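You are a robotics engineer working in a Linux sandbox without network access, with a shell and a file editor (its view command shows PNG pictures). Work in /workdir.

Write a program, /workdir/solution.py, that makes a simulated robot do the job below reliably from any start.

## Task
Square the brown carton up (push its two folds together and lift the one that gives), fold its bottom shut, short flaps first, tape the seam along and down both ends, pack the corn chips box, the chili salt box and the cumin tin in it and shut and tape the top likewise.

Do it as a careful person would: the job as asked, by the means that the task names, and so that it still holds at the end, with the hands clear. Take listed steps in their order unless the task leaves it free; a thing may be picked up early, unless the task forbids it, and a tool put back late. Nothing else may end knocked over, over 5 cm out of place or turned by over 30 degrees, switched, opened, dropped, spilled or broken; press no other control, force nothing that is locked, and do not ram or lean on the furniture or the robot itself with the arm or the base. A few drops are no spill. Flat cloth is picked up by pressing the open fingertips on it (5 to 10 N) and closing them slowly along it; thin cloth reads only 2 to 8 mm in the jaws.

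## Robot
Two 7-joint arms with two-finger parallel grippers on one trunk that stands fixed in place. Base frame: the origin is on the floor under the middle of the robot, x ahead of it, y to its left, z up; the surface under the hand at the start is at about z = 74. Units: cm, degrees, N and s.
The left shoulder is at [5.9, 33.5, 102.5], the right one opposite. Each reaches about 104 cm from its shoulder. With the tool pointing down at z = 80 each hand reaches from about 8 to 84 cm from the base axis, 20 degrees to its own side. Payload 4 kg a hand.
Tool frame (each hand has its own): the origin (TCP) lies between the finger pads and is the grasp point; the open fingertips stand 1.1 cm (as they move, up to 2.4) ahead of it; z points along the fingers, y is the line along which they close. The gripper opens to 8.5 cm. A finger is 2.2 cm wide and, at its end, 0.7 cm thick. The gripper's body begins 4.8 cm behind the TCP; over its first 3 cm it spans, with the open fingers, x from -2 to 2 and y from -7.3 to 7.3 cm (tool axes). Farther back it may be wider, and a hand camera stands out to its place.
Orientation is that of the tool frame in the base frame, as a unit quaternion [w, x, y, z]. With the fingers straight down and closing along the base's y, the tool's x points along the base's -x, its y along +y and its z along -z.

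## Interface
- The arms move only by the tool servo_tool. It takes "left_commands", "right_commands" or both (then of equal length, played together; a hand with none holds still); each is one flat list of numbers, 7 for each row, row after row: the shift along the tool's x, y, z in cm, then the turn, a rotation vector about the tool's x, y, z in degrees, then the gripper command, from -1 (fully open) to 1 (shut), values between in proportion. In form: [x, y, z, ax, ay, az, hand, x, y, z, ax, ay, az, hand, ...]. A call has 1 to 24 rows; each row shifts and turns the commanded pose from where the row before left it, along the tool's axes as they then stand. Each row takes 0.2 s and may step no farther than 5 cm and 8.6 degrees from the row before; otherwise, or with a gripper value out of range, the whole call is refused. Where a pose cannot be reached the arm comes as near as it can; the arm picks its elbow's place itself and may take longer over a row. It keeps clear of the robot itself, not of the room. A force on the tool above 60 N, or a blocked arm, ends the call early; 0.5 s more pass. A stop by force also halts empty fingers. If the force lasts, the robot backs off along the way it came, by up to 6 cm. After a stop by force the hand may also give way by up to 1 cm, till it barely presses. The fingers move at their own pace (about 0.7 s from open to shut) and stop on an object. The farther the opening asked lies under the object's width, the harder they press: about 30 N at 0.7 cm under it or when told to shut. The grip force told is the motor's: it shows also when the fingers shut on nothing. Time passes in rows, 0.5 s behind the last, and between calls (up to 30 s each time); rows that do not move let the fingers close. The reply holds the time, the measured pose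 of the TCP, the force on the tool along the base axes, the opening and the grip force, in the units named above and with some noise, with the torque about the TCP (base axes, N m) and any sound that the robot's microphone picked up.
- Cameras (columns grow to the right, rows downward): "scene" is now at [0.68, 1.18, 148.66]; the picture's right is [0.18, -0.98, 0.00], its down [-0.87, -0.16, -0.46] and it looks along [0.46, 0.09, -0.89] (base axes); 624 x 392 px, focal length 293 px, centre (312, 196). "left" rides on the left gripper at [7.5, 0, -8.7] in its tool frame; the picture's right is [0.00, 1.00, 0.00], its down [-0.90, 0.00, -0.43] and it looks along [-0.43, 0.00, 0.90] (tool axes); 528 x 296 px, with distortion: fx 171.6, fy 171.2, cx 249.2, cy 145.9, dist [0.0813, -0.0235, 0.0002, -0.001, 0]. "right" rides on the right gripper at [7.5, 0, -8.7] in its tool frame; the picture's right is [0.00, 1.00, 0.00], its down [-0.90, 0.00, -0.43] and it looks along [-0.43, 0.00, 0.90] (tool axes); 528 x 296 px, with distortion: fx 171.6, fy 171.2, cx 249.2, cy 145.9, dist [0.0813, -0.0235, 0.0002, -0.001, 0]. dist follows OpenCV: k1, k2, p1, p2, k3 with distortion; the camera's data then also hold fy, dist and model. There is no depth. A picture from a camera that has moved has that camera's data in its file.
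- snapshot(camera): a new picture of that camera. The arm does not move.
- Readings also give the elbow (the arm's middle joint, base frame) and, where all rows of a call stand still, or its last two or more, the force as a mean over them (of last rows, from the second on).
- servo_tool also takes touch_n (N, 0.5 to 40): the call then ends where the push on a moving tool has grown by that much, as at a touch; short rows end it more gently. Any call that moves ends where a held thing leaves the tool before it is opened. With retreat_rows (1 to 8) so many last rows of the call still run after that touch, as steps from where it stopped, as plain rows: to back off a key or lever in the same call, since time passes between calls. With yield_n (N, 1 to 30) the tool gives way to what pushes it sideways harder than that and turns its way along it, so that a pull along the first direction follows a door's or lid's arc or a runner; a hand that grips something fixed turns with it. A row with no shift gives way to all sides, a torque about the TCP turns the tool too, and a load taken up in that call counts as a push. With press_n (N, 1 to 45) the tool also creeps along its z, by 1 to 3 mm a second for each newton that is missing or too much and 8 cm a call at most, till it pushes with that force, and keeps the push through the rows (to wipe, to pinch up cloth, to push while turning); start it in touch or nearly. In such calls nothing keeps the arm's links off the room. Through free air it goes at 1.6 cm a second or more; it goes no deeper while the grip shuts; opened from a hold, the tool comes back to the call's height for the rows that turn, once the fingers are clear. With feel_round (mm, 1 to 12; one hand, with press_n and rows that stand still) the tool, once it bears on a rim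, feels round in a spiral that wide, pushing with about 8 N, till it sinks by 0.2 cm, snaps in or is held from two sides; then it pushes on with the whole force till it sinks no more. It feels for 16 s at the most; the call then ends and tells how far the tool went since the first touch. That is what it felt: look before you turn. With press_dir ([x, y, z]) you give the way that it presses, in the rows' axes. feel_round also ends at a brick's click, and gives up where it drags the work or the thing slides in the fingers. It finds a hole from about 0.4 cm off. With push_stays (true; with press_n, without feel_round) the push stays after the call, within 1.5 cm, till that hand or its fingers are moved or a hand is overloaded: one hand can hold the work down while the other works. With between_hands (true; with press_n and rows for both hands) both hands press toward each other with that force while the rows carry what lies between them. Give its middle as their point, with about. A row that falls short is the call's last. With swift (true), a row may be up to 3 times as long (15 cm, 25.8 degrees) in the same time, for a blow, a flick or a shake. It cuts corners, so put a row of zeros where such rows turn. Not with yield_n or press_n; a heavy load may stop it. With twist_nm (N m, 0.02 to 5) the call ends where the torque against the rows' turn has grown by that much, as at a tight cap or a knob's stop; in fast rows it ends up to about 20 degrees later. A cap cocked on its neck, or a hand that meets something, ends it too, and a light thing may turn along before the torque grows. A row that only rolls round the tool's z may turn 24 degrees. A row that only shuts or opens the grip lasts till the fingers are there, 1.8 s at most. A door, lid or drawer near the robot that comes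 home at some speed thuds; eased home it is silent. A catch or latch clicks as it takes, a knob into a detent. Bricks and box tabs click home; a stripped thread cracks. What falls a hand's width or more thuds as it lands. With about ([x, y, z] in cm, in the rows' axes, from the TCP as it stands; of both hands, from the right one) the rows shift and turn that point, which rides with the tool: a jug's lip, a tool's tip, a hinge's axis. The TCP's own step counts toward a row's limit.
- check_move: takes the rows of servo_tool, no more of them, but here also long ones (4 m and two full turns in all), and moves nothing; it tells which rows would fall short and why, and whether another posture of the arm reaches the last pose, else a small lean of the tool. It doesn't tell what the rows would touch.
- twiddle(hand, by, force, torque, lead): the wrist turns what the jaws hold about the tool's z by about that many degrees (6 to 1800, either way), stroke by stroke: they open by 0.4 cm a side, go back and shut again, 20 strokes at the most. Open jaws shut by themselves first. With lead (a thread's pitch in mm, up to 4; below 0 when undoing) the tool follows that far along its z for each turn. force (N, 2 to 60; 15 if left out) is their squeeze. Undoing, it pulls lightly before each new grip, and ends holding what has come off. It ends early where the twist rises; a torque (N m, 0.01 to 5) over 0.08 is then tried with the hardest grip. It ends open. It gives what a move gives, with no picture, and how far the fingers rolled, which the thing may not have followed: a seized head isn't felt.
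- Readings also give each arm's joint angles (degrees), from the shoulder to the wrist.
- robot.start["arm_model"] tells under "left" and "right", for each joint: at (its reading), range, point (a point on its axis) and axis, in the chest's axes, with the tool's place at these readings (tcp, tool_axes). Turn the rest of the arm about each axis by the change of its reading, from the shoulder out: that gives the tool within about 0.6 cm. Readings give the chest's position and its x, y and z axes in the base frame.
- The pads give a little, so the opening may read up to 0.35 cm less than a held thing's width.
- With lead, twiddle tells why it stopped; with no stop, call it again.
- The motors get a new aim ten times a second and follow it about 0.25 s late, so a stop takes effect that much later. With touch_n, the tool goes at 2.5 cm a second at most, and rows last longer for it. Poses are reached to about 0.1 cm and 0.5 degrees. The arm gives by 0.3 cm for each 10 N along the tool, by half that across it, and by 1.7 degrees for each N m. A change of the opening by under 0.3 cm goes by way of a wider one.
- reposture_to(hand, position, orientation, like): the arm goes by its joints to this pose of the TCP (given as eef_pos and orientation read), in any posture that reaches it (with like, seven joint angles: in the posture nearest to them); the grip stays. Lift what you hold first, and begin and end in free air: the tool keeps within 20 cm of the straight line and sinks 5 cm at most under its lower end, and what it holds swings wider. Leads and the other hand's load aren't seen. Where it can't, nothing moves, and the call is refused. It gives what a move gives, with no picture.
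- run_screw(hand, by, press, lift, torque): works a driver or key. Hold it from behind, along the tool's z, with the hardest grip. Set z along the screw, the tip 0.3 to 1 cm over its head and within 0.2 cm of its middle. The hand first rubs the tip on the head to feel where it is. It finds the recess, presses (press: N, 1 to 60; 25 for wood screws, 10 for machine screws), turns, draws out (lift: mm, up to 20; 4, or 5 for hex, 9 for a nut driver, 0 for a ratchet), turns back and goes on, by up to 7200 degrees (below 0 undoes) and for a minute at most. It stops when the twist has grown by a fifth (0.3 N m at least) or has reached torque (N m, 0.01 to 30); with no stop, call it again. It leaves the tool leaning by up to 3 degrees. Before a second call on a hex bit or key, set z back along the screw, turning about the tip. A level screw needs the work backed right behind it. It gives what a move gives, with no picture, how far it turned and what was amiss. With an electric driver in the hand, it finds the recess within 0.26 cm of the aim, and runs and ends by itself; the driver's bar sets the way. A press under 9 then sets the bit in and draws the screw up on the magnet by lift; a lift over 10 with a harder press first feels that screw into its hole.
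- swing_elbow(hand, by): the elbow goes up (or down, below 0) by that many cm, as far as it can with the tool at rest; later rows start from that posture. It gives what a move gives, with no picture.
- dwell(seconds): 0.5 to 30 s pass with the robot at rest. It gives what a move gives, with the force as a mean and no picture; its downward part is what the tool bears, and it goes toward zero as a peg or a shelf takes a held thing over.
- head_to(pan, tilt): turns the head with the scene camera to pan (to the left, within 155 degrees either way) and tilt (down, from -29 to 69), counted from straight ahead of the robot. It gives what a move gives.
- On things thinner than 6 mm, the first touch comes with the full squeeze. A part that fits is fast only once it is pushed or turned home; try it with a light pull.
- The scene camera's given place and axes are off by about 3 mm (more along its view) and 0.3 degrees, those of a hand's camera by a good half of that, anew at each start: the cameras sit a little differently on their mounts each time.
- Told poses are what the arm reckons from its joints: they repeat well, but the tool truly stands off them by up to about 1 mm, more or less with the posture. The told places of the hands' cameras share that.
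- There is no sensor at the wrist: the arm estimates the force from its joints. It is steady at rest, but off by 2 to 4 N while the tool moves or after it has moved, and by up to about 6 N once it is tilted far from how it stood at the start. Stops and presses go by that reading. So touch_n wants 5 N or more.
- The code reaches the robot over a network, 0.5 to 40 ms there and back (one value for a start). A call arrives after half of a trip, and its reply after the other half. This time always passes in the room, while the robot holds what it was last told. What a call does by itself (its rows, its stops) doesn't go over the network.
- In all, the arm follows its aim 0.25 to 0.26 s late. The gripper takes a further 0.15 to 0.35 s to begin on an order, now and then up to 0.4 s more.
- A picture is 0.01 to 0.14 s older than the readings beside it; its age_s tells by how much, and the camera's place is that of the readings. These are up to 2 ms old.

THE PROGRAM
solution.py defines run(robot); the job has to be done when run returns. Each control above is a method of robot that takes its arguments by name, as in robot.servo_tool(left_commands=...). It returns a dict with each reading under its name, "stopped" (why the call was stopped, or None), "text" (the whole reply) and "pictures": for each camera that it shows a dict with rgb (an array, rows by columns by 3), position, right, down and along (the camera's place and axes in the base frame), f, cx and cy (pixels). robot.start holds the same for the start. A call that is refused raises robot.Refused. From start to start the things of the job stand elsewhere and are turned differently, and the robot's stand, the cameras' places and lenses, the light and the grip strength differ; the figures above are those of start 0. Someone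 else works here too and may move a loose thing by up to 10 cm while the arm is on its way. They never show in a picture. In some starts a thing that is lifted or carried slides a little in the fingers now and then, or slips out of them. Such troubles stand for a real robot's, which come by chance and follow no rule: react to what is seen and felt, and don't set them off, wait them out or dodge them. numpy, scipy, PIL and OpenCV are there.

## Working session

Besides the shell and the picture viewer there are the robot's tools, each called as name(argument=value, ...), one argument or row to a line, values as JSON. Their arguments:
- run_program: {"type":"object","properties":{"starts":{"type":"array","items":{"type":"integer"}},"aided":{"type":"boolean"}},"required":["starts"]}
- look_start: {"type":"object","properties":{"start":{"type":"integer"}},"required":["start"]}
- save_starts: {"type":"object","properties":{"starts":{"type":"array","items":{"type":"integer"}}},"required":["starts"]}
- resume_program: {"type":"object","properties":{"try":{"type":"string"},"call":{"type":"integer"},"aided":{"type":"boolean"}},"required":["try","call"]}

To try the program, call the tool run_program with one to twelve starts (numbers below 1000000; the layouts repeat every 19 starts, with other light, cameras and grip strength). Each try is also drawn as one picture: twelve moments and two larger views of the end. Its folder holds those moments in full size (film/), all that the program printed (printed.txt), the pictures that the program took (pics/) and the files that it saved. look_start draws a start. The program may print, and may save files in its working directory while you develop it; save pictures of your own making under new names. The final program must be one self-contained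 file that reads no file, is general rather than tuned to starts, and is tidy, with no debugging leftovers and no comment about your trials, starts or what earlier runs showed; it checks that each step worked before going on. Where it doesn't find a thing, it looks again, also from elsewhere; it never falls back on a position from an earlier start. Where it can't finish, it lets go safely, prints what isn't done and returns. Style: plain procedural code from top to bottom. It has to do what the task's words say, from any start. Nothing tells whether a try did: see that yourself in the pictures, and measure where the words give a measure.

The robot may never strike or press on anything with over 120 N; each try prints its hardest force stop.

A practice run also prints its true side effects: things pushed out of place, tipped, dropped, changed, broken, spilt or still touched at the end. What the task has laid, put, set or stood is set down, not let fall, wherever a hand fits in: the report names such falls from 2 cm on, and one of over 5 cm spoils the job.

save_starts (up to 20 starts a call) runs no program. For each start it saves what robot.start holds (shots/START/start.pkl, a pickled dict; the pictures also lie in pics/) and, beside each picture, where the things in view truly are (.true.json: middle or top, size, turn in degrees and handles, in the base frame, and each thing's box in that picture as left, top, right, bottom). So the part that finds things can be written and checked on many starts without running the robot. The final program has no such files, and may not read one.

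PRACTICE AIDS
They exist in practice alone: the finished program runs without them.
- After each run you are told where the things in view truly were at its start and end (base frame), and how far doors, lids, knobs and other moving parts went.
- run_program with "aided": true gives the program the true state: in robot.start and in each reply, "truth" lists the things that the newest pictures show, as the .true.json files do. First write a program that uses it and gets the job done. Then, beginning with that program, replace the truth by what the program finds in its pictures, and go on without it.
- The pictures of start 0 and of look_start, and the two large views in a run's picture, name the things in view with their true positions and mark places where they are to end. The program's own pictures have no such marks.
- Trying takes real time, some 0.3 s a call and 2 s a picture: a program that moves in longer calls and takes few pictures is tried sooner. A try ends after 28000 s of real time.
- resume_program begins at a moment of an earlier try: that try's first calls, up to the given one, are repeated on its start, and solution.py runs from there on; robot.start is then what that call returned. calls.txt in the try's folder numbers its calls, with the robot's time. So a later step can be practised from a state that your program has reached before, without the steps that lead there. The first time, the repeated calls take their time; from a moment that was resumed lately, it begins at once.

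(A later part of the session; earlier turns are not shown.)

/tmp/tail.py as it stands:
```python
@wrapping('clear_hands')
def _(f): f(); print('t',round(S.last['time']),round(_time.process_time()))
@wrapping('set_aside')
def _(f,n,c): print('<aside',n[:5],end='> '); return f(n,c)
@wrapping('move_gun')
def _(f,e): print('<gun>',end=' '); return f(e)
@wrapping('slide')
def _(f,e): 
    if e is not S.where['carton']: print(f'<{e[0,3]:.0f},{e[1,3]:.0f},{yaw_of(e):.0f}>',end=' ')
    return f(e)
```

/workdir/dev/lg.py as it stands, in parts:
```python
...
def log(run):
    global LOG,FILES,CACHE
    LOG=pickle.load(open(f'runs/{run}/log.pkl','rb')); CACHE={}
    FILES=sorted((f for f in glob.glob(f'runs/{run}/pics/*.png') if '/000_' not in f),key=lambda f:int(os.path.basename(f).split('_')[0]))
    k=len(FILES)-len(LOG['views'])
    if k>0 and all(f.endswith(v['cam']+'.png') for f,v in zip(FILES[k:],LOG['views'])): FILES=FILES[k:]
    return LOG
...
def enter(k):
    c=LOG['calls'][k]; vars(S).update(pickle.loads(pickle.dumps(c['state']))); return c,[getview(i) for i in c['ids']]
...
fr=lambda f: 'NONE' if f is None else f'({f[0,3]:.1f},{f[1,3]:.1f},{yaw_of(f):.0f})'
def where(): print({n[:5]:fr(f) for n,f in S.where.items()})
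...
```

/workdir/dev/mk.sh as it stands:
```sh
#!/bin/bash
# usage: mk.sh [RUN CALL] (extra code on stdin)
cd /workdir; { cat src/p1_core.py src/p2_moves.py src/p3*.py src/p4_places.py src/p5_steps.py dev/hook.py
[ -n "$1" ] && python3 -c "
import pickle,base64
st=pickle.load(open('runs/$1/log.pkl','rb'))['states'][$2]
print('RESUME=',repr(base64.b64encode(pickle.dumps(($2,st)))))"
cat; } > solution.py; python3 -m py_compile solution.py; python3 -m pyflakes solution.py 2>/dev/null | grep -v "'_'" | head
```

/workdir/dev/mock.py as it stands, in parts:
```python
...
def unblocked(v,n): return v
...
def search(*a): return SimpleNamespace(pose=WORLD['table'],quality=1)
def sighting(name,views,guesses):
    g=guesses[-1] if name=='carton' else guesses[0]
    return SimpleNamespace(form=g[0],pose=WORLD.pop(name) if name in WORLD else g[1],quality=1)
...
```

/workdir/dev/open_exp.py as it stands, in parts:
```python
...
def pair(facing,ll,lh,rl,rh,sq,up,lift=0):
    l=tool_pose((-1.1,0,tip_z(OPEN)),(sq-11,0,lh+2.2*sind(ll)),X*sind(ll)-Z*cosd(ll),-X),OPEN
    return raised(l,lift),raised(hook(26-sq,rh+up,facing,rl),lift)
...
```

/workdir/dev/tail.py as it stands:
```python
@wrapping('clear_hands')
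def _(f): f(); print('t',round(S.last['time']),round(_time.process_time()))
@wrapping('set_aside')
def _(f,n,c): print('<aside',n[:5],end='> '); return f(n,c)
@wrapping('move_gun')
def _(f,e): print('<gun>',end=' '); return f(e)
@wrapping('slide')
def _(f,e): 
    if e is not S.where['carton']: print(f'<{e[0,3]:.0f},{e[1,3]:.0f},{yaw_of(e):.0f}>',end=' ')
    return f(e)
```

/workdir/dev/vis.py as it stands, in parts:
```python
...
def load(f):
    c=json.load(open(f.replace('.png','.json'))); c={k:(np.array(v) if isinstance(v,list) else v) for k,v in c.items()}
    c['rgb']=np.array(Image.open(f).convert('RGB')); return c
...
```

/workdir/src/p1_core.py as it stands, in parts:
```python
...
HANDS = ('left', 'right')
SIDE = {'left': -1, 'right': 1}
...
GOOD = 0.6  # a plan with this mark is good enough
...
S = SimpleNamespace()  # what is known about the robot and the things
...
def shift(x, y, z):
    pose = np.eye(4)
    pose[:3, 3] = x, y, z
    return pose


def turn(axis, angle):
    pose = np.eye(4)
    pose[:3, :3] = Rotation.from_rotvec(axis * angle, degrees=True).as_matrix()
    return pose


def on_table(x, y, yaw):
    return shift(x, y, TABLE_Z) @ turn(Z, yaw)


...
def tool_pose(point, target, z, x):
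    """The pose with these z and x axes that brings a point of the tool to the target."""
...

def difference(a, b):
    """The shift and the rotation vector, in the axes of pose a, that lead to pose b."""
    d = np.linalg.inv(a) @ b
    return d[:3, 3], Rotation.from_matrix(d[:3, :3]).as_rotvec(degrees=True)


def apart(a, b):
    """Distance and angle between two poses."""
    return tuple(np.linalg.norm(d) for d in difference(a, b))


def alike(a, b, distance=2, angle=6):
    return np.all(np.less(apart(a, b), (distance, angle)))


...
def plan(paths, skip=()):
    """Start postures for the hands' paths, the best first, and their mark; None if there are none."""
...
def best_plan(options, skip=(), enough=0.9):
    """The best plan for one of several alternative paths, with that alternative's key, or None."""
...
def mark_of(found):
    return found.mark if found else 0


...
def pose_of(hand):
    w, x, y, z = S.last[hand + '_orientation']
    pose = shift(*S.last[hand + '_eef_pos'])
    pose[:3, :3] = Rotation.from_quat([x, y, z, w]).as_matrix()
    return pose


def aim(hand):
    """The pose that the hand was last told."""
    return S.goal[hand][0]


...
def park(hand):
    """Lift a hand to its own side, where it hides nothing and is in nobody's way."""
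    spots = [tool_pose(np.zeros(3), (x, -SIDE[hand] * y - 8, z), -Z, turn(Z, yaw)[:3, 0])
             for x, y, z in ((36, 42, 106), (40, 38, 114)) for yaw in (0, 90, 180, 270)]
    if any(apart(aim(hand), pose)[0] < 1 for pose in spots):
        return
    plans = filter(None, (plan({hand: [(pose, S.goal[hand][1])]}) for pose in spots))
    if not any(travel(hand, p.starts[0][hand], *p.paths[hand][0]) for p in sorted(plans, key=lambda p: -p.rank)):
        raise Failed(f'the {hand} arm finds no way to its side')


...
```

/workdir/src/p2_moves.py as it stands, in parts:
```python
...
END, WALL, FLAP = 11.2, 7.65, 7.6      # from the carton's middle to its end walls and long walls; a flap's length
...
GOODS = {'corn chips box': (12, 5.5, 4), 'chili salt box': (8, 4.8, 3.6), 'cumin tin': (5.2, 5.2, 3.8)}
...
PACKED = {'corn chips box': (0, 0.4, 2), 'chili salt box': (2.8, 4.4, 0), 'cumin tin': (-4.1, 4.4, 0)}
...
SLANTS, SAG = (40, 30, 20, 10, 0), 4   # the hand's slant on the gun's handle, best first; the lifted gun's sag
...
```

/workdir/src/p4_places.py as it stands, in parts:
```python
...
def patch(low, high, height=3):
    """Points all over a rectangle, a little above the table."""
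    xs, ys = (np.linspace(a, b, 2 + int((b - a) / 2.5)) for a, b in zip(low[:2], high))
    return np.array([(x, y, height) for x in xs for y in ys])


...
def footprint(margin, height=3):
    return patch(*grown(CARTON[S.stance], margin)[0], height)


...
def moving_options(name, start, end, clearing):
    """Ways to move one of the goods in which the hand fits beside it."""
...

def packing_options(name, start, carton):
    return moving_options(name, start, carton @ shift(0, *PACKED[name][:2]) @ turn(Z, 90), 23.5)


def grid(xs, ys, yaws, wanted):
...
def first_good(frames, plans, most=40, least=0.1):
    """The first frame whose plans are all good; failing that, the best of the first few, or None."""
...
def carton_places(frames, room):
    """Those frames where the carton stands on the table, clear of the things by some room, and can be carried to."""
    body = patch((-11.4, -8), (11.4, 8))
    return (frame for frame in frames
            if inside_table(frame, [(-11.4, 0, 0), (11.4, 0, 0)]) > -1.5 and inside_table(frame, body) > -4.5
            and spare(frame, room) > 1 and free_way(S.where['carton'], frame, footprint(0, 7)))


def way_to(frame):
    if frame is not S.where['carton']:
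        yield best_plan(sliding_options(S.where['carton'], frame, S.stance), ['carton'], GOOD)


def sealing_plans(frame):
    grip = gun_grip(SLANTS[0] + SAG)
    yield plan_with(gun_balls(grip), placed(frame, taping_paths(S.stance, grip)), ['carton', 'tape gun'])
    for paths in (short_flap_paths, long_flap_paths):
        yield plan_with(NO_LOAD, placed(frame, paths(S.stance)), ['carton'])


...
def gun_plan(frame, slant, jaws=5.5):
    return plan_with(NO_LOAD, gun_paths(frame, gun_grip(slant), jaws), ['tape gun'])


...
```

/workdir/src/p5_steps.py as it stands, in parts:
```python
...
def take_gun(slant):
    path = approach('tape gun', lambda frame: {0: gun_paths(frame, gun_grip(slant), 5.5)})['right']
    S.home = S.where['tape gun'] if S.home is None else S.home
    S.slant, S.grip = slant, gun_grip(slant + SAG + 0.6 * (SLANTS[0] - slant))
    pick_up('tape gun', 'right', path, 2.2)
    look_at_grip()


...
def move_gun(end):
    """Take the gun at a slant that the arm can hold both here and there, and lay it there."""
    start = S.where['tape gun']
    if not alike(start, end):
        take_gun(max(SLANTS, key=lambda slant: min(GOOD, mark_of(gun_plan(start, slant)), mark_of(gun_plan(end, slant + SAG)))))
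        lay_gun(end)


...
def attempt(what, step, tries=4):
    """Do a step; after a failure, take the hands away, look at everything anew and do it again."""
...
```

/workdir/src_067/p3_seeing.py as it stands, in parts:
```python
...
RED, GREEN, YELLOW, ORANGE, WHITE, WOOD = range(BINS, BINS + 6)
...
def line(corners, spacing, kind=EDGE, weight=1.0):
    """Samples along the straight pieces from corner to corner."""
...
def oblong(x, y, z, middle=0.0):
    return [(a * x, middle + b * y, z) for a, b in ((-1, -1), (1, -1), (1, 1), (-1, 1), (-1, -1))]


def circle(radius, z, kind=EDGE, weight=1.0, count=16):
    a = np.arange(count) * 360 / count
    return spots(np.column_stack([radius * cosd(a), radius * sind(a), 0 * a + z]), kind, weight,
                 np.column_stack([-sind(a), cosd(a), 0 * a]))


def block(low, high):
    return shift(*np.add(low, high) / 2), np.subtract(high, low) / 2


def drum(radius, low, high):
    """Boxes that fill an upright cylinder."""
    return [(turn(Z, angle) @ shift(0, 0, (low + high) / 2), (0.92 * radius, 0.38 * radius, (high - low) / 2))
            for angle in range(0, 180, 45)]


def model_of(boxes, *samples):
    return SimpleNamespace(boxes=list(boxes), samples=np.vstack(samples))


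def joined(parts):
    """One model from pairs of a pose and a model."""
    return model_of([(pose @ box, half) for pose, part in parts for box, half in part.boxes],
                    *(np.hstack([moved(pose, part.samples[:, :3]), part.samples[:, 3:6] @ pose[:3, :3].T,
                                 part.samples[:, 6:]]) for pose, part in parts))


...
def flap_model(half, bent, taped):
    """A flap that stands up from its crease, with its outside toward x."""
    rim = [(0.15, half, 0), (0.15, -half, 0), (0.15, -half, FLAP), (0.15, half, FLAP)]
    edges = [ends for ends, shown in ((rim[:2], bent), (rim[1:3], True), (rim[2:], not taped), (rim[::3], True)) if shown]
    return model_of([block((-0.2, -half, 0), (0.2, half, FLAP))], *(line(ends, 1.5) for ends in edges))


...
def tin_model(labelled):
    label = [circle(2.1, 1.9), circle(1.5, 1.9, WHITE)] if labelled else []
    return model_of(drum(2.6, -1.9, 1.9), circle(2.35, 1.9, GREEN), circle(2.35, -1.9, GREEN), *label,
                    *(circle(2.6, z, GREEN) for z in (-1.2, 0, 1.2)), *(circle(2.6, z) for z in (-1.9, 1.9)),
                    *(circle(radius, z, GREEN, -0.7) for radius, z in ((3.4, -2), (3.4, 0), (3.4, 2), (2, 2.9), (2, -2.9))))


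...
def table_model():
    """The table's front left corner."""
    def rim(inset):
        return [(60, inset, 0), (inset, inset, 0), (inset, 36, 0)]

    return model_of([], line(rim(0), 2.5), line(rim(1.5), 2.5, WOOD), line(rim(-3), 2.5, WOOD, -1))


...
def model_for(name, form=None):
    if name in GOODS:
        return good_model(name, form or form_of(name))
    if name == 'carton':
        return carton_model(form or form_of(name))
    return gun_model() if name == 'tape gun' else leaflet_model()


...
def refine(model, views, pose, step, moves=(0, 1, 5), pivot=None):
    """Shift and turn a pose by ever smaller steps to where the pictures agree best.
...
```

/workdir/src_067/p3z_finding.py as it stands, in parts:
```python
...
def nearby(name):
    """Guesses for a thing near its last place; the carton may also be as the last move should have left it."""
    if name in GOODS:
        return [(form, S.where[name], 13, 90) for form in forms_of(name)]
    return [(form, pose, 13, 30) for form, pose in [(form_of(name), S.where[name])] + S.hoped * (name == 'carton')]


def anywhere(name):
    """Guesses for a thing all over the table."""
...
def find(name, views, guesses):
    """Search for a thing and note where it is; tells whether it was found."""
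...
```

View /workdir/view/a.png

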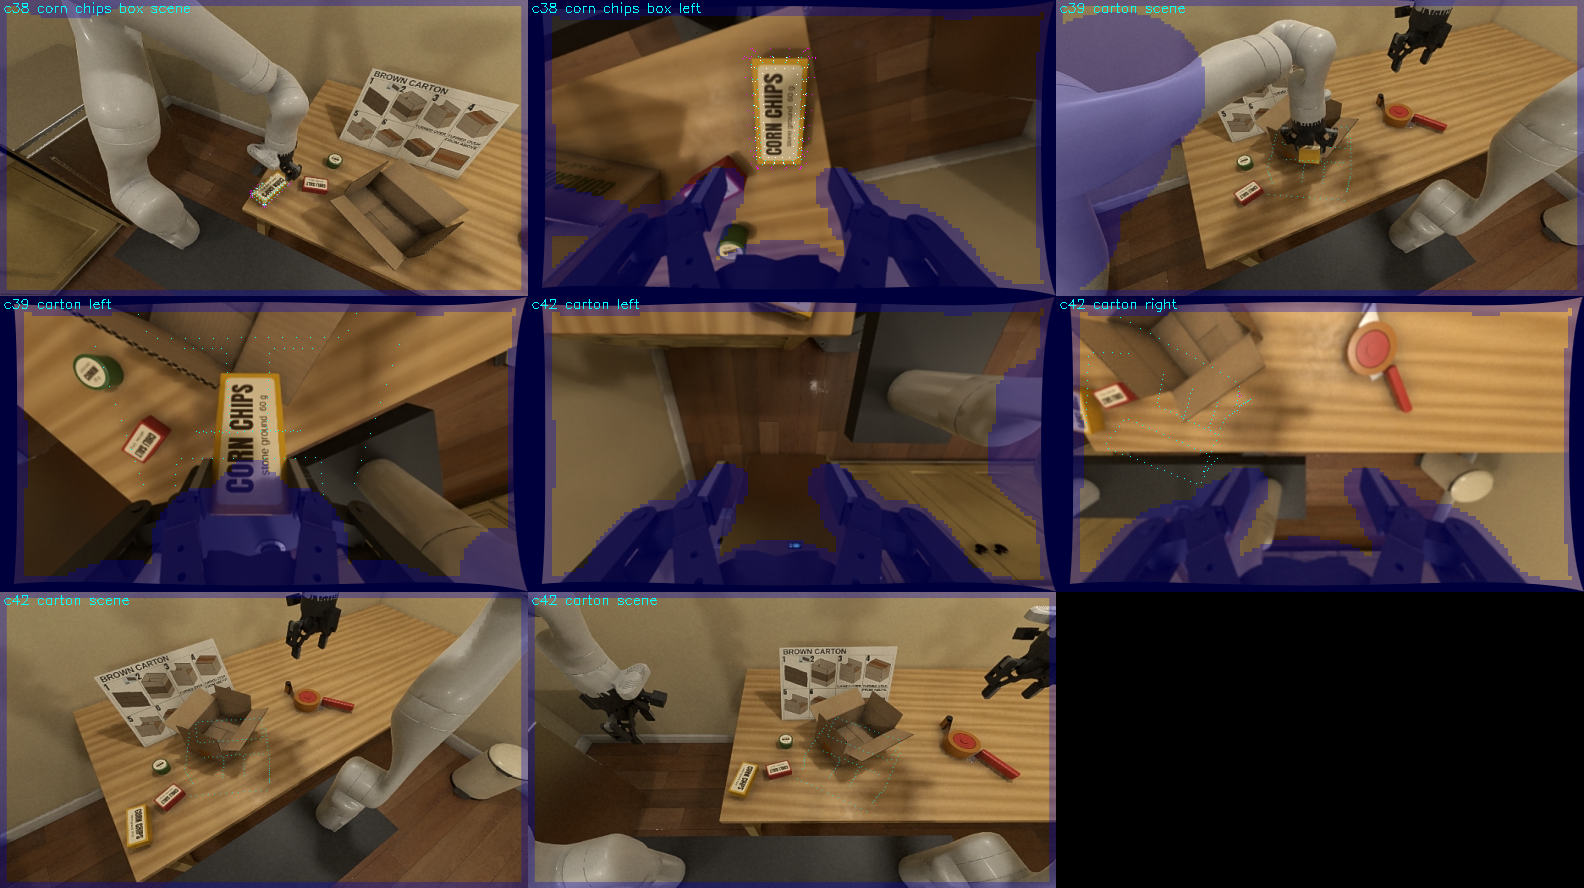

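```bash
cd /workdir && python3 - <<'E'
import sys; sys.argv=['x']
exec(open('dev/lg.py').read())
def inhand(run,k,name):
    log(run); c,V=enter(k); hand=[h for h in HANDS if S.held[h]==name][0]; v=[v for v in V if v.cam==hand][0]
    P=pose_of(hand); m=model_for(name); h=S.size[name][2]; out=[]
    for side in (1,):
        g=tool_pose(np.zeros(3),(-side*PACKED[name][2],0,h-1.2),-Z,side*X); piv=g[:3,3]
        for a in range(-80,81,10):
            pose=P@np.linalg.inv(g)@shift(*piv)@turn(Y,a)@shift(*-piv)
            r=refine(m,[v],pose,0.8,(0,2,4),piv); out.append((r.certainty,r.quality,a,difference(P@np.linalg.inv(g),r.pose)))
    b=max(out,key=lambda o:o[0]); print(run,k,name,f'q{b[1]:.2f}',b[3], 'tcp',P[:3,3],'x',P[:3,0])
import glob
for run in ['071_start54','071_start55','071_start57','067_start52','066_start50','066_start47','067_start53']:
    L=pickle.load(open(f'runs/{run}/log.pkl','rb'))
    for k,c in enumerate(L['calls']):
        n=[x for x in c['state']['held'].values() if x=='corn chips box']
        if n and c['name']=='carton': inhand(run,k,n[0])
E
```

```text
071_start54 39 corn chips box q0.47 (array([-2.29, -0.  , -4.29]), array([-0.  , 51.74,  0.  ])) tcp [ 35.07 -16.15  97.63] x [ 0.86 -0.5  -0.  ]
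071_start54 48 corn chips box q0.60 (array([ 0.09, -0.  , -0.72]), array([ 0.  ,  1.26, -0.  ])) tcp [ 51.78 -23.06  97.55] x [0.86 0.51 0.  ]
071_start55 44 corn chips box q0.43 (array([ 0.1 , -0.  , -0.15]), array([-0.  , -0.12, -0.  ])) tcp [ 36.86 -13.53  97.58] x [ 0.75 -0.66 -0.  ]
071_start57 30 corn chips box q0.47 (array([ 0.18,  0.  , -0.19]), array([-0.  ,  0.96,  0.  ])) tcp [ 36.38 -13.9   97.56] x [ 0.77 -0.63  0.  ]
067_start52 32 corn chips box q0.49 (array([ 0.07, -0.  , -0.44]), array([ 0.  , -3.17,  0.  ])) tcp [ 36.34 -16.8   97.63] x [ 0.85 -0.53 -0.  ]
066_start50 32 corn chips box q0.54 (array([ 0.07, -0.  , -0.39]), array([-0.  , -3.29, -0.  ])) tcp [ 36.86 -14.28  97.61] x [ 0.77 -0.64 -0.  ]
066_start47 44 corn chips box q0.56 (array([ 0.1 , -0.  , -0.52]), array([ 0.  , -3.11,  0.  ])) tcp [ 38.37 -25.19  97.59] x [ 0.83 -0.56  0.  ]
067_start53 43 corn chips box q0.48 (array([ 0.13,  0.  , -0.55]), array([-0.  , -4.25, -0.  ])) tcp [ 36.91 -23.47  97.55] x [ 0.85 -0.53  0.  ]
```

```bash
cd /workdir && python3 - <<'E'
p='src/p4_places.py'; s=open(p).read()
old="""def packing_options(name, start, carton):
    return moving_options(name, start, carton @ shift(0, *PACKED[name][:2]) @ turn(Z, 90), 23.5)
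"""
new='''def packing_options(name, start, carton):
    """Ways into the carton, so high that even a thing that hangs askew in the fingers clears the flaps."""
    return moving_options(name, start, carton @ shift(0, *PACKED[name][:2]) @ turn(Z, 90), 20 + 0.7 * GOODS[name][0])
'''
assert old in s; open(p,'w').write(s.replace(old,new))
E
sed -n 1,200p dev/mock.py | grep -n -i "force\|push" | head -20; dev/mk.sh < dev/tail.py; (OMP_NUM_THREADS=1 timeout 560 python3 dev/mock.py 0 1 2 3 4 5 6 7 8 9 > /tmp/m1.txt 2>&1 & OMP_NUM_THREADS=1 timeout 560 python3 dev/mock.py 10 11 12 13 14 15 16 17 18 > /tmp/m2.txt 2>&1; wait); cat /tmp/m1.txt /tmp/m2.txt | grep -c "packed and taped"; cat /tmp/m1.txt /tmp/m2.txt | grep -E "FAIL|Not done|: the " | cut -c1-200 | head
```

```text
14:            o.update({h+'_eef_pos':p[:3,3],h+'_orientation':[w,x,y,z],h+'_joint angles':s.q[h],h+'_force':[0,0,0],h+'_grip_width':s.w[h] or SIZE[0]})
49:def pushes(z): return [10,10]
19
```

run_program(
  starts=[75,62,67,72],
  aided=true,
)

```text
start 75: the program ran to its end; ended at 1492 s after 794 calls; force stops 0; side effects: none; picture: runs/078_start75/film.png
truly, at the start (base frame, cm): brown carton middle [55.3, -21.7, 74.2], turned -63.0 degrees; corn chips box middle [37.1, 2.2, 76.0], turned -87.0 degrees; brown carton inside top [51.3, -23.7, 81.8], turned -63.0 degrees; chili salt box middle [52.8, 0.3, 75.8], turned 67.0 degrees; cumin tin middle [62.6, 1.3, 75.9], turned 160.0 degrees; brown carton back bottom flap middle [54.3, -39.1, 75.1], turned to 0.0 degrees (shut 90.0, open 0.0); brown carton back wall middle [62.2, -35.0, 75.1], turned to 178.0 degrees (shut 90.0, open 0.0); brown carton front bottom flap middle [47.4, -25.8, 74.2], turned to 0.0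 degrees (shut 90.0, open 0.0); brown carton left bottom flap middle [46.1, -22.5, 74.8], turned to 0.0 degrees (shut 90.0, open 0.0); red tape gun middle [56.9, -56.5, 76.9], turned 12.0 degrees; brown carton left wall middle [53.6, -18.6, 74.8], turned to 2.0 degrees (shut 90.0, open 0.0); brown carton back top flap middle [70.1, -30.9, 75.1], turned to 0.0 degrees (shut 90.0, open 0.0); brown carton front top flap middle [63.1, -17.6, 74.2], turned to 0.0 degrees (shut 90.0, open 0.0); brown carton left top flap middle [61.2, -14.6, 74.8], turned to 0.0 degrees (shut 90.0, open 0.0); carton leaflet middle [86.4, -20.1, 87.3], turned -75.0 degrees
truly, at the end (base frame, cm): brown carton middle [45.9, -20.0, 79.2], turned -130.0 degrees; brown carton right top flap middle [35.3, -20.7, 83.8], turned to 91.4 degrees (shut 90.0, open 0.0); brown carton right wall middle [32.8, -23.6, 79.2], turned to 90.0 degrees (shut 90.0, open 0.0); red tape gun middle [57.0, -56.2, 76.9], turned 9.0 degrees; brown carton front top flap middle [42.9, -17.5, 84.3], turned to 90.4 degrees (shut 90.0, open 0.0); brown carton back top flap middle [37.0, -12.6, 84.3], turned to 90.4 degrees (shut 90.0, open 0.0)
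truly, parts that move: brown carton back bottom flap turns from 90 (shut) to 0 (open) degrees: 0 at the start, 0 to 90.5 on the way, 90 at the end; brown carton back wall turns from 90 (shut) to 0 (open) degrees: 178 at the start, 48.2 to 178 on the way, 90 at the end; brown carton front bottom flap turns from 90 (shut) to 0 (open) degrees: 0 at the start, 0 to 90.5 on the way, 90 at the end; brown carton left bottom flap turns from 90 (shut) to 0 (open) degrees: 0 at the start, 0 to 150 on the way, 89.7 at the end; brown carton left wall turns from 90 (shut) to 0 (open) degrees: 2 at the start, 2 to 131.8 on the way, 90 at the end; brown carton back top flap turns from 90 (shut) to 0 (open) degrees: 0 at the start, -98 to 90.4 on the way, 90.4 at the end; brown carton front top flap turns from 90 (shut) to 0 (open) degrees: 0 at the start, -96.3 to 90.4 on the way, 90.4 at the end; brown carton left top flap turns from 90 (shut) to 0 (open) degrees: 0 at the start, 0 to 150.9 on the way, 91.5 at the end
ftt#0 stcu#10 ttbu#40 <42,-24,-96>    see carton c9 #62 lying q0.49 s523 err [0.8 0.1] 0
   see carton c10 #80 lying q0.46 s534 err [ 0.7 -0.3] -0
   see carton c11 #92 bottom q0.25 s433 
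ftsbf#92 <40,-18,-130> [92] [92] ftlbf#146 [56] [56] ttb#178 [stuck -10.8 nudge 0.0] tttu#289 <42,-24,-96> stf#395 <41,-24,-120> [-56] [-56] ptccb#455 ptcsb#490 ptct#529 ftstf#561 <40,-15,-130> [92] [92] ftltf#615 [52] [56] ttt#652 [stuck -10.5 nudge 0.0] pttgb#766 cth#784 t 1492 121
The carton is packed and taped shut.

start 62: the program ran to its end; ended at 1476 s after 775 calls; force stops 0; side effects: none; picture: runs/078_start62/film.png
truly, at the start (base frame, cm): brown carton middle [40.7, -16.7, 74.2], turned -109.0 degrees; corn chips box middle [39.2, 17.3, 76.0], turned 171.0 degrees; brown carton inside top [36.5, -15.3, 81.8], turned -109.0 degrees; chili salt box middle [41.3, 6.3, 75.8], turned -124.0 degrees; cumin tin middle [55.6, -2.1, 75.9], turned 13.0 degrees; brown carton back top flap middle [44.3, -33.8, 75.1], turned to 0.0 degrees (shut 90.0, open 0.0); red tape gun middle [55.2, -48.6, 76.9], turned -1.0 degrees; brown carton back wall middle [35.9, -30.9, 75.1], turned to 178.0 degrees (shut 90.0, open 0.0); brown carton front top flap middle [49.1, -19.6, 74.2], turned to 0.0 degrees (shut 90.0, open 0.0); brown carton left top flap middle [49.9, -16.2, 74.8], turned to 0.0 degrees (shut 90.0, open 0.0); brown carton left wall middle [41.8, -13.4, 74.8], turned to 2.0 degrees (shut 90.0, open 0.0); brown carton back bottom flap middle [27.4, -28.1, 75.1], turned to 0.0 degrees (shut 90.0, open 0.0); brown carton left bottom flap middle [33.8, -10.7, 74.8], turned to 0.0 degrees (shut 90.0, open 0.0); brown carton front bottom flap middle [32.3, -13.9, 74.2], turned to 0.0 degrees (shut 90.0, open 0.0); carton leaflet middle [76.6, -12.0, 87.3], turned -97.0 degrees
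truly, at the end (base frame, cm): brown carton middle [45.8, -20.4, 79.2], turned -130.0 degrees; brown carton right top flap middle [35.2, -21.0, 83.8], turned to 92.1 degrees (shut 90.0, open 0.0); red tape gun middle [55.7, -48.7, 76.9], turned -2.0 degrees; brown carton right wall middle [32.7, -23.9, 79.2], turned to 90.1 degrees (shut 90.0, open 0.0); brown carton front top flap middle [42.9, -17.9, 84.3], turned to 90.4 degrees (shut 90.0, open 0.0); brown carton back top flap middle [37.0, -12.9, 84.3], turned to 90.4 degrees (shut 90.0, open 0.0)
truly, parts that move: brown carton back top flap turns from 90 (shut) to 0 (open) degrees: 0 at the start, -98.7 to 90.5 on the way, 90.4 at the end; brown carton back wall turns from 90 (shut) to 0 (open) degrees: 178 at the start, 46.8 to 178 on the way, 89.9 at the end; brown carton front top flap turns from 90 (shut) to 0 (open) degrees: 0 at the start, -95.7 to 90.4 on the way, 90.4 at the end; brown carton left top flap turns from 90 (shut) to 0 (open) degrees: 0 at the start, 0 to 150.7 on the way, 92.1 at the end; brown carton left wall turns from 90 (shut) to 0 (open) degrees: 2 at the start, 2 to 133.2 on the way, 90.1 at the end; brown carton back bottom flap turns from 90 (shut) to 0 (open) degrees: 0 at the start, 0 to 90.5 on the way, 90 at the end; brown carton left bottom flap turns from 90 (shut) to 0 (open) degrees: 0 at the start, 0 to 150 on the way, 89.7 at the end; brown carton front bottom flap turns from 90 (shut) to 0 (open) degrees: 0 at the start, 0 to 90.6 on the way, 90 at the end
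ftt#0    see chili salt box c4 #10  q0.45 s404 err [ 0.5 -0.2] -6
stcu#10 ttbu#39 ftsbf#65 <40,-15,-130> [96] [96] ftlbf#121 [56] [52] ttb#158 [stuck -10.5 nudge 0.0] tttu#270 <39,-21,-96> stf#367 <38,-15,-120> [-56] [-60] ptccb#423 ptcsb#461 ptct#496 ftstf#528 <40,-15,-130> [92] [92] ftltf#584 [52] [56] ttt#624    grip #658 [ 0.4  0.2 -1.9] [0.  5.3 0.7]
[stuck -10.5 nudge 0.0] pttgb#749 cth#769 t 1476 119
The carton is packed and taped shut.

start 67: the program ran to its end; ended at 1687 s after 868 calls; force stops 0; side effects: none; picture: runs/078_start67/film.png
truly, at the start (base frame, cm): brown carton middle [62.6, -6.6, 74.2], turned -56.0 degrees; corn chips box middle [52.7, 18.5, 76.0], turned -163.0 degrees; brown carton inside top [58.9, -9.1, 81.8], turned -56.0 degrees; chili salt box middle [40.1, -6.2, 75.8], turned 177.0 degrees; cumin tin middle [41.5, 5.2, 75.9], turned -131.0 degrees; brown carton back bottom flap middle [63.5, -24.0, 75.1], turned to 0.0 degrees (shut 90.0, open 0.0); brown carton front bottom flap middle [55.2, -11.6, 74.2], turned to 0.0 degrees (shut 90.0, open 0.0); brown carton left bottom flap middle [53.5, -8.4, 74.8], turned to 0.0 degrees (shut 90.0, open 0.0); brown carton back wall middle [70.9, -19.1, 75.1], turned to 178.0 degrees (shut 90.0, open 0.0); brown carton left wall middle [60.6, -3.7, 74.8], turned to 2.0 degrees (shut 90.0, open 0.0); brown carton left top flap middle [67.7, 1.0, 74.8], turned to 0.0 degrees (shut 90.0, open 0.0); brown carton back top flap middle [78.3, -14.1, 75.1], turned to 0.0 degrees (shut 90.0, open 0.0); brown carton front top flap middle [69.9, -1.7, 74.2], turned to 0.0 degrees (shut 90.0, open 0.0)
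truly, at the end (base frame, cm): brown carton middle [51.9, -14.1, 79.2], turned -129.0 degrees; brown carton right top flap middle [41.3, -15.0, 83.7], turned to 93.1 degrees (shut 90.0, open 0.0); brown carton right wall middle [38.9, -18.0, 79.2], turned to 89.6 degrees (shut 90.0, open 0.0)
truly, parts that move: brown carton back bottom flap turns from 90 (shut) to 0 (open) degrees: 0 at the start, 0 to 90.6 on the way, 90 at the end; brown carton front bottom flap turns from 90 (shut) to 0 (open) degrees: 0 at the start, 0 to 90.6 on the way, 90.1 at the end; brown carton left bottom flap turns from 90 (shut) to 0 (open) degrees: 0 at the start, 0 to 148.7 on the way, 89.7 at the end; brown carton back wall turns from 90 (shut) to 0 (open) degrees: 178 at the start, 46.3 to 178 on the way, 90.4 at the end; brown carton left wall turns from 90 (shut) to 0 (open) degrees: 2 at the start, 2 to 133.7 on the way, 89.6 at the end; brown carton left top flap turns from 90 (shut) to 0 (open) degrees: 0 at the start, 0 to 150.9 on the way, 92.8 at the end; brown carton back top flap turns from 90 (shut) to 0 (open) degrees: 0 at the start, -97.3 to 90.5 on the way, 90.5 at the end; brown carton front top flap turns from 90 (shut) to 0 (open) degrees: 0 at the start, -97.4 to 90.5 on the way, 90.5 at the end
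ftt#0 stcu#11 ttbu#68 <60,-21,-96> ftsbf#115 <aside chili> <48,-9,-145> [100] [88] ftlbf#209 [56] [56] ttb#243 [stuck -10.5 nudge 0.0] tttu#357 <54,-18,-102> stf#458 <aside cumin> <50,-12,-130> [-56] [-56] ptccb#545 ptcsb#580 ptct#615 ftstf#648 <46,-9,-130> [92] [92] ftltf#695 [56] [56] ttt#730 [stuck -10.8 nudge 0.0] pttgb#842 cth#861 t 1686 195
The carton is packed and taped shut.

start 72: the program ran to its end; ended at 1600 s after 855 calls; force stops 0; side effects: none; picture: runs/078_start72/film.png
truly, at the start (base frame, cm): brown carton middle [38.2, -12.9, 74.2], turned -83.0 degrees; corn chips box middle [41.2, 13.7, 76.0], turned 123.0 degrees; brown carton inside top [33.7, -13.4, 81.8], turned -83.0 degrees; chili salt box middle [38.7, 3.3, 75.8], turned -178.0 degrees; cumin tin middle [56.3, 13.4, 75.9], turned 152.0 degrees; brown carton back top flap middle [48.7, -26.7, 75.1], turned to 0.0 degrees (shut 90.0, open 0.0); brown carton back wall middle [39.9, -27.8, 75.1], turned to 178.0 degrees (shut 90.0, open 0.0); red tape gun middle [46.2, -47.5, 76.9], turned 4.0 degrees; brown carton front top flap middle [47.0, -11.9, 74.2], turned to 0.0 degrees (shut 90.0, open 0.0); brown carton back bottom flap middle [31.1, -28.8, 75.1], turned to 0.0 degrees (shut 90.0, open 0.0); brown carton left top flap middle [46.2, -8.4, 74.8], turned to 0.0 degrees (shut 90.0, open 0.0); brown carton left wall middle [37.8, -9.4, 74.8], turned to 2.0 degrees (shut 90.0, open 0.0); carton leaflet middle [79.2, -11.6, 87.3], turned -85.0 degrees; brown carton front bottom flap middle [29.3, -13.9, 74.2], turned to 0.0 degrees (shut 90.0, open 0.0); brown carton left bottom flap middle [29.3, -10.4, 74.8], turned to 0.0 degrees (shut 90.0,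 open 0.0)
truly, at the end (base frame, cm): brown carton middle [45.9, -19.9, 79.2], turned -131.0 degrees; red tape gun middle [45.2, -49.3, 76.9], turned -2.0 degrees; brown carton right top flap middle [35.1, -20.4, 83.7], turned to 92.7 degrees (shut 90.0, open 0.0); brown carton right wall middle [32.7, -23.4, 79.2], turned to 88.8 degrees (shut 90.0, open 0.0); brown carton front top flap middle [43.0, -17.4, 84.3], turned to 90.4 degrees (shut 90.0, open 0.0); brown carton back top flap middle [37.0, -12.5, 84.3], turned to 90.4 degrees (shut 90.0, open 0.0)
truly, parts that move: brown carton back top flap turns from 90 (shut) to 0 (open) degrees: 0 at the start, -97.1 to 90.5 on the way, 90.4 at the end; brown carton back wall turns from 90 (shut) to 0 (open) degrees: 178 at the start, 45.8 to 178 on the way, 91.2 at the end; brown carton front top flap turns from 90 (shut) to 0 (open) degrees: 0 at the start, -98.3 to 90.4 on the way, 90.4 at the end; brown carton back bottom flap turns from 90 (shut) to 0 (open) degrees: 0 at the start, 0 to 90.6 on the way, 90.1 at the end; brown carton left top flap turns from 90 (shut) to 0 (open) degrees: 0 at the start, 0 to 150.7 on the way, 91.7 at the end; brown carton left wall turns from 90 (shut) to 0 (open) degrees: 2 at the start, 2 to 134.2 on the way, 88.8 at the end; brown carton front bottom flap turns from 90 (shut) to 0 (open) degrees: 0 at the start, 0 to 90.5 on the way, 90 at the end; brown carton left bottom flap turns from 90 (shut) to 0 (open) degrees: 0 at the start, 0 to 148.4 on the way, 89.7 at the end
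ftt#0 stcu#11 <gun>    STOP #23 servo_tool stopped in row 9 (right hand): the held thing left the tool; the commanded pose is now the measured one
   FAIL #24 check_loads < play < go < pick_up < take_gun < move_gun < make_room < square_up
square the carton up: the tape gun has slipped from the right hand
<gun>    grip #42 [ 0.  -0.2  1.7] [ 0.  -3.3 -0.7]
ttbu#120 ftsbf#150 <40,-18,-130> [100] [92] ftlbf#206 [56] [72] ttb#242 [stuck -10.5 nudge 0.0] tttu#355 <42,-18,-96> stf#460 <38,-21,-130> [-56] [-56] ptccb#520 ptcsb#554 ptct#586 ftstf#620 <40,-15,-130> [92] [92] ftltf#675 [52] [56] ttt#716 [stuck -11.0 nudge 0.0] pttgb#831    STOP #837 servo_tool stopped in row 13 (right hand): the force on the tool changed by as much as was asked; the commanded pose now 
   FAIL #838 check_loads < play < go < descend < set_down < lay_gun < return_gun
put the tape gun back: the tape gun has slipped from the right hand
cth#855 t 1600 155
The carton is packed and taped shut.
```

```bash
cd /workdir && cp -r src src_078 && cat src/p1_core.py src/p2_moves.py src/p3*.py src/p4_places.py src/p5_steps.py > /tmp/clean.py && python3 -m pyflakes /tmp/clean.py 2>&1 | head; python3 - <<'E'
import ast,re
s=open('/tmp/clean.py').read(); t=ast.parse(s)
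names=[n.name for n in t.body if isinstance(n,(ast.FunctionDef,ast.ClassDef))]
for n in t.body:
    if isinstance(n,ast.Assign):
        for x in ast.walk(n.targets[0]):
            if isinstance(x,ast.Name): names.append(x.id)
print('unused',[n for n in names if len(re.findall(r'\b'+n+r'\b',s))<2]); print('dups',{n for n in names if names.count(n)>1})
print('S attrs once',[a for a in set(re.findall(r'S\.(\w+)',s)) if len(re.findall(r'\.'+a+r'\b',s))<2])
for f in ['p1_core','p2_moves','p3_seeing','p3z_finding','p4_places','p5_steps']:
    for i,l in enumerate(open(f'src/{f}.py'),1):
        if len(l)>121: print(f,i,len(l)-1,l.strip())
print(len(s.split('\n')),len(s))
E
```

```text
python3.13: No module named pyflakes
unused ['run']
dups set()
S attrs once []
p3_seeing 60 123 return model_of([], line(oblong(7.7, 0.7, 0, 0.4), 1.3, GREEN, 0.8), line(oblong(9.1, 3.2, 0, -0.6), 1.8, GREEN, -0.5),
p3_seeing 77 122 edges = [ends for ends, shown in ((rim[:2], bent), (rim[1:3], True), (rim[2:], not taped), (rim[::3], True)) if shown]
p3_seeing 90 125 crease = turn(X, 180 * (end == 'bottom')) @ turn(Z, spin + 90 * long) @ shift(*((END, 0, 4.7), (WALL, 0, 5.1))[long])
p3_seeing 91 123 parts.append((crease @ turn(Y, -angle), flap_model((7.25, 10.75)[long], abs(angle) > 30, long and end in S.taped)))
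p3_seeing 119 124 *(circle(radius, z, GREEN, -0.7) for radius, z in ((3.4, -2), (3.4, 0), (3.4, 2), (2, 2.9), (2, -2.9))))
p3_seeing 242 123 boxes = joined([(np.eye(4), table_model())] + [(pose, model_for(n)) for n, pose in S.where.items() if n != name]).boxes
p3z_finding 45 124 found, form = max(((search(model_for(name, form), views, pose, reach, 0 if form == GOODS['cumin tin'] else swing), form)
p3z_finding 125 122 chosen = best_plan({yaw: {hand: [(tool_pose(np.zeros(3), (x, y, 108), -Z, turn(Z, yaw)[:3, 0]), S.goal[hand][1])]}
p3z_finding 140 122 if name in S.where and find(name, views, nearby(name) + inside) or find(name, views, anywhere(name) + inside):
p3z_finding 143 124 found = search(table_model(), unblocked([v for v in views if not v.close], None), on_table(28, 15, -80), 30, 60)
p4_places 164 125 return first_good(carton_places(frames, footprint(1)), lambda frame: chain(sealing_plans(frame), way_to(frame)), 60, 0.3)
p4_places 174 123 return first_good(carton_places(frames, patch((-16, -14), (16, 14))), lambda frame: chain(plans(frame), way_to(frame)))
p5_steps 183 128 take_gun(max(SLANTS, key=lambda slant: min(GOOD, mark_of(gun_plan(start, slant)), mark_of(gun_plan(end, slant + SAG)))))
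p5_steps 493 121 steps += [('spread the flaps', spread_flaps)] + [(f'pack the {name}', partial(pack, name)) for name in GOODS]
p5_steps 506 127 steps += [step for step in (('put the tape gun back', return_gun), ('clear the hands', clear_hands)) if not attempt(*step)]
1983 85420
```

```bash
cd /workdir && python3 - <<'E'
def sub(f,old,new):
    p=f'src/{f}.py'; s=open(p).read(); assert s.count(old)==1,(f,old); open(p,'w').write(s.replace(old,new))
sub('p3_seeing',"""GREEN, 0.8), line(oblong(9.1, 3.2, 0, -0.6), 1.8, GREEN, -0.5),
                    line(oblong(8.15""","""GREEN, 0.8),
                    line(oblong(9.1, 3.2, 0, -0.6), 1.8, GREEN, -0.5), line(oblong(8.15""")
sub('p3_seeing',"""    edges = [ends for ends, shown in ((rim[:2], bent), (rim[1:3], True), (rim[2:], not taped), (rim[::3], True)) if shown]
    return model_of([block((-0.2, -half, 0), (0.2, half, FLAP))], *(line(ends, 1.5) for ends in edges))
""","""    edges = (rim[:2], bent), (rim[1:3], True), (rim[2:], not taped), (rim[::3], True)
    return model_of([block((-0.2, -half, 0), (0.2, half, FLAP))], *(line(ends, 1.5) for ends, shown in edges if shown))
""")
sub('p3_seeing',"""        crease = turn(X, 180 * (end == 'bottom')) @ turn(Z, spin + 90 * long) @ shift(*((END, 0, 4.7), (WALL, 0, 5.1))[long])
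        parts.append((crease @ turn(Y, -angle), flap_model((7.25, 10.75)[long], abs(angle) > 30, long and end in S.taped)))
""","""        out, up, half = (WALL, 5.1, 10.75) if long else (END, 4.7, 7.25)
        crease = turn(X, 180 * (end == 'bottom')) @ turn(Z, spin + 90 * long) @ shift(out, 0, up)
        parts.append((crease @ turn(Y, -angle), flap_model(half, abs(angle) > 30, long and end in S.taped)))
""")
sub('p3_seeing',"""    return model_of(drum(2.6, -1.9, 1.9), circle(2.35""","""    beside = (3.4, -2), (3.4, 0), (3.4, 2), (2, 2.9), (2, -2.9)
    return model_of(drum(2.6, -1.9, 1.9), circle(2.35""")
sub('p3_seeing',"for radius, z in ((3.4, -2), (3.4, 0), (3.4, 2), (2, 2.9), (2, -2.9))))","for radius, z in beside))")
sub('p3_seeing',"""    boxes = joined([(np.eye(4), table_model())] + [(pose, model_for(n)) for n, pose in S.where.items() if n != name]).boxes
""","""    boxes = [(pose @ box, half) for n, pose in S.where.items() if n != name for box, half in model_for(n).boxes]
""")
sub('p3z_finding',"""    found, form = max(((search(model_for(name, form), views, pose, reach, 0 if form == GOODS['cumin tin'] else swing), form)
                       for form, pose, reach, swing in guesses), key=lambda pair: pair[0].certainty)
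""","""    matches = [(search(model_for(name, form), views, pose, reach, 0 if form == GOODS['cumin tin'] else swing), form)
               for form, pose, reach, swing in guesses]
    found, form = max(matches, key=lambda pair: pair[0].certainty)
""")
sub('p3z_finding',"""        chosen = best_plan({yaw: {hand: [(tool_pose(np.zeros(3), (x, y, 108), -Z, turn(Z, yaw)[:3, 0]), S.goal[hand][1])]}
                            for yaw in (180, 90, 270, 0)})
""","""        chosen = best_plan({yaw: {hand: [(downward(x, y, 108, yaw), S.goal[hand][1])]} for yaw in (180, 90, 270, 0)})
""")
sub('p1_core',"""def difference(a, b):""","""def downward(x, y, z, yaw):
    return tool_pose(np.zeros(3), (x, y, z), -Z, turn(Z, yaw)[:3, 0])


def difference(a, b):""")
sub('p1_core',"""    spots = [tool_pose(np.zeros(3), (x, -SIDE[hand] * y - 8, z), -Z, turn(Z, yaw)[:3, 0])
             for x, y, z in ((36, 42, 106), (40, 38, 114)) for yaw in (0, 90, 180, 270)]
    if any(apart(aim(hand), pose)[0] < 1 for pose in spots):
        return
    plans = filter(None, (plan({hand: [(pose, S.goal[hand][1])]}) for pose in spots))
""","""    poses = [downward(x, -SIDE[hand] * y - 8, z, yaw)
             for x, y, z in ((36, 42, 106), (40, 38, 114)) for yaw in (0, 90, 180, 270)]
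    if any(apart(aim(hand), pose)[0] < 1 for pose in poses):
        return
    plans = filter(None, (plan({hand: [(pose, S.goal[hand][1])]}) for pose in poses))
""")
sub('p3z_finding',"""            if name in S.where and find(name, views, nearby(name) + inside) or find(name, views, anywhere(name) + inside):
""","""            at_its_place = name in S.where and find(name, views, nearby(name) + inside)
            if at_its_place or find(name, views, anywhere(name) + inside):
""")
sub('p3z_finding',"""            found = search(table_model(), unblocked([v for v in views if not v.close], None), on_table(28, 15, -80), 30, 60)
""","""            from_head = unblocked([view for view in views if not view.close], None)
            found = search(table_model(), from_head, on_table(28, 15, -80), 30, 60)
""")
sub('p4_places',"""    return first_good(carton_places(frames, footprint(1)), lambda frame: chain(sealing_plans(frame), way_to(frame)), 60, 0.3)
""","""    return first_good(carton_places(frames, footprint(1)),
                      lambda frame: chain(sealing_plans(frame), way_to(frame)), 60, 0.3)
""")
sub('p4_places',"""    return first_good(carton_places(frames, patch((-16, -14), (16, 14))), lambda frame: chain(plans(frame), way_to(frame)))
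""","""    return first_good(carton_places(frames, patch((-16, -14), (16, 14))),
                      lambda frame: chain(plans(frame), way_to(frame)))
""")
sub('p5_steps',"""    start = S.where['tape gun']
    if not alike(start, end):
        take_gun(max(SLANTS, key=lambda slant: min(GOOD, mark_of(gun_plan(start, slant)), mark_of(gun_plan(end, slant + SAG)))))
""","""    def ease(slant):
        return min(GOOD, mark_of(gun_plan(S.where['tape gun'], slant)), mark_of(gun_plan(end, slant + SAG)))

    if not alike(S.where['tape gun'], end):
        take_gun(max(SLANTS, key=ease))
""")
sub('p5_steps',"""            steps += [('spread the flaps', spread_flaps)] + [(f'pack the {name}', partial(pack, name)) for name in GOODS]
""","""            steps += [('spread the flaps', spread_flaps)]
            steps += [(f'pack the {name}', partial(pack, name)) for name in GOODS]
""")
sub('p5_steps',"""    steps += [step for step in (('put the tape gun back', return_gun), ('clear the hands', clear_hands)) if not attempt(*step)]
    print('Not done: ' + '; '.join(what for what, _ in steps) if steps else 'The carton is packed and taped shut.')
""","""    undone = [what for what, _ in steps]
    for what, step in (('put the tape gun back', return_gun), ('clear the hands', clear_hands)):
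        if not attempt(what, step):
            undone.append(what)
    print('Not done: ' + '; '.join(undone) if undone else 'The carton is packed and taped shut.')
""")
E
awk 'length>120{print FILENAME": "FNR}' src/*.py; dev/mk.sh < dev/tail.py; (OMP_NUM_THREADS=1 timeout 560 python3 dev/mock.py 0 10 15 22 > /tmp/m1.txt 2>&1 & OMP_NUM_THREADS=1 timeout 560 python3 dev/mock.py 12 29 48 > /tmp/m2.txt 2>&1; wait); cat /tmp/m1.txt /tmp/m2.txt | grep -c "packed and taped"; cat /tmp/m1.txt /tmp/m2.txt | grep -E "FAIL|Not done|: the |Error" | cut -c1-200 | head
python3 - <<'E'
import sys; sys.argv=['x']
exec(open('dev/lg.py').read())
log('078_start62')
for k in (0,2,5,9,20,40):
    c,V=enter(k); r=sighting(c['name'],V,c['guesses']); print(c['name'],fr(r and r.pose),fr(c['r'] and c['r'].pose))
E
```

```text
7
leaflet (77.1,-11.8,-95) (77.1,-11.8,-95)
carton (40.4,-16.7,-109) (40.4,-16.7,-109)
cumin tin (55.2,-2.2,0) (55.2,-2.2,0)
carton (37.3,-26.9,-108) (37.3,-26.9,-108)
carton (38.9,-21.2,-97) (38.9,-21.2,-97)
carton (39.9,-15.1,-130) (39.9,-15.1,-130)
```

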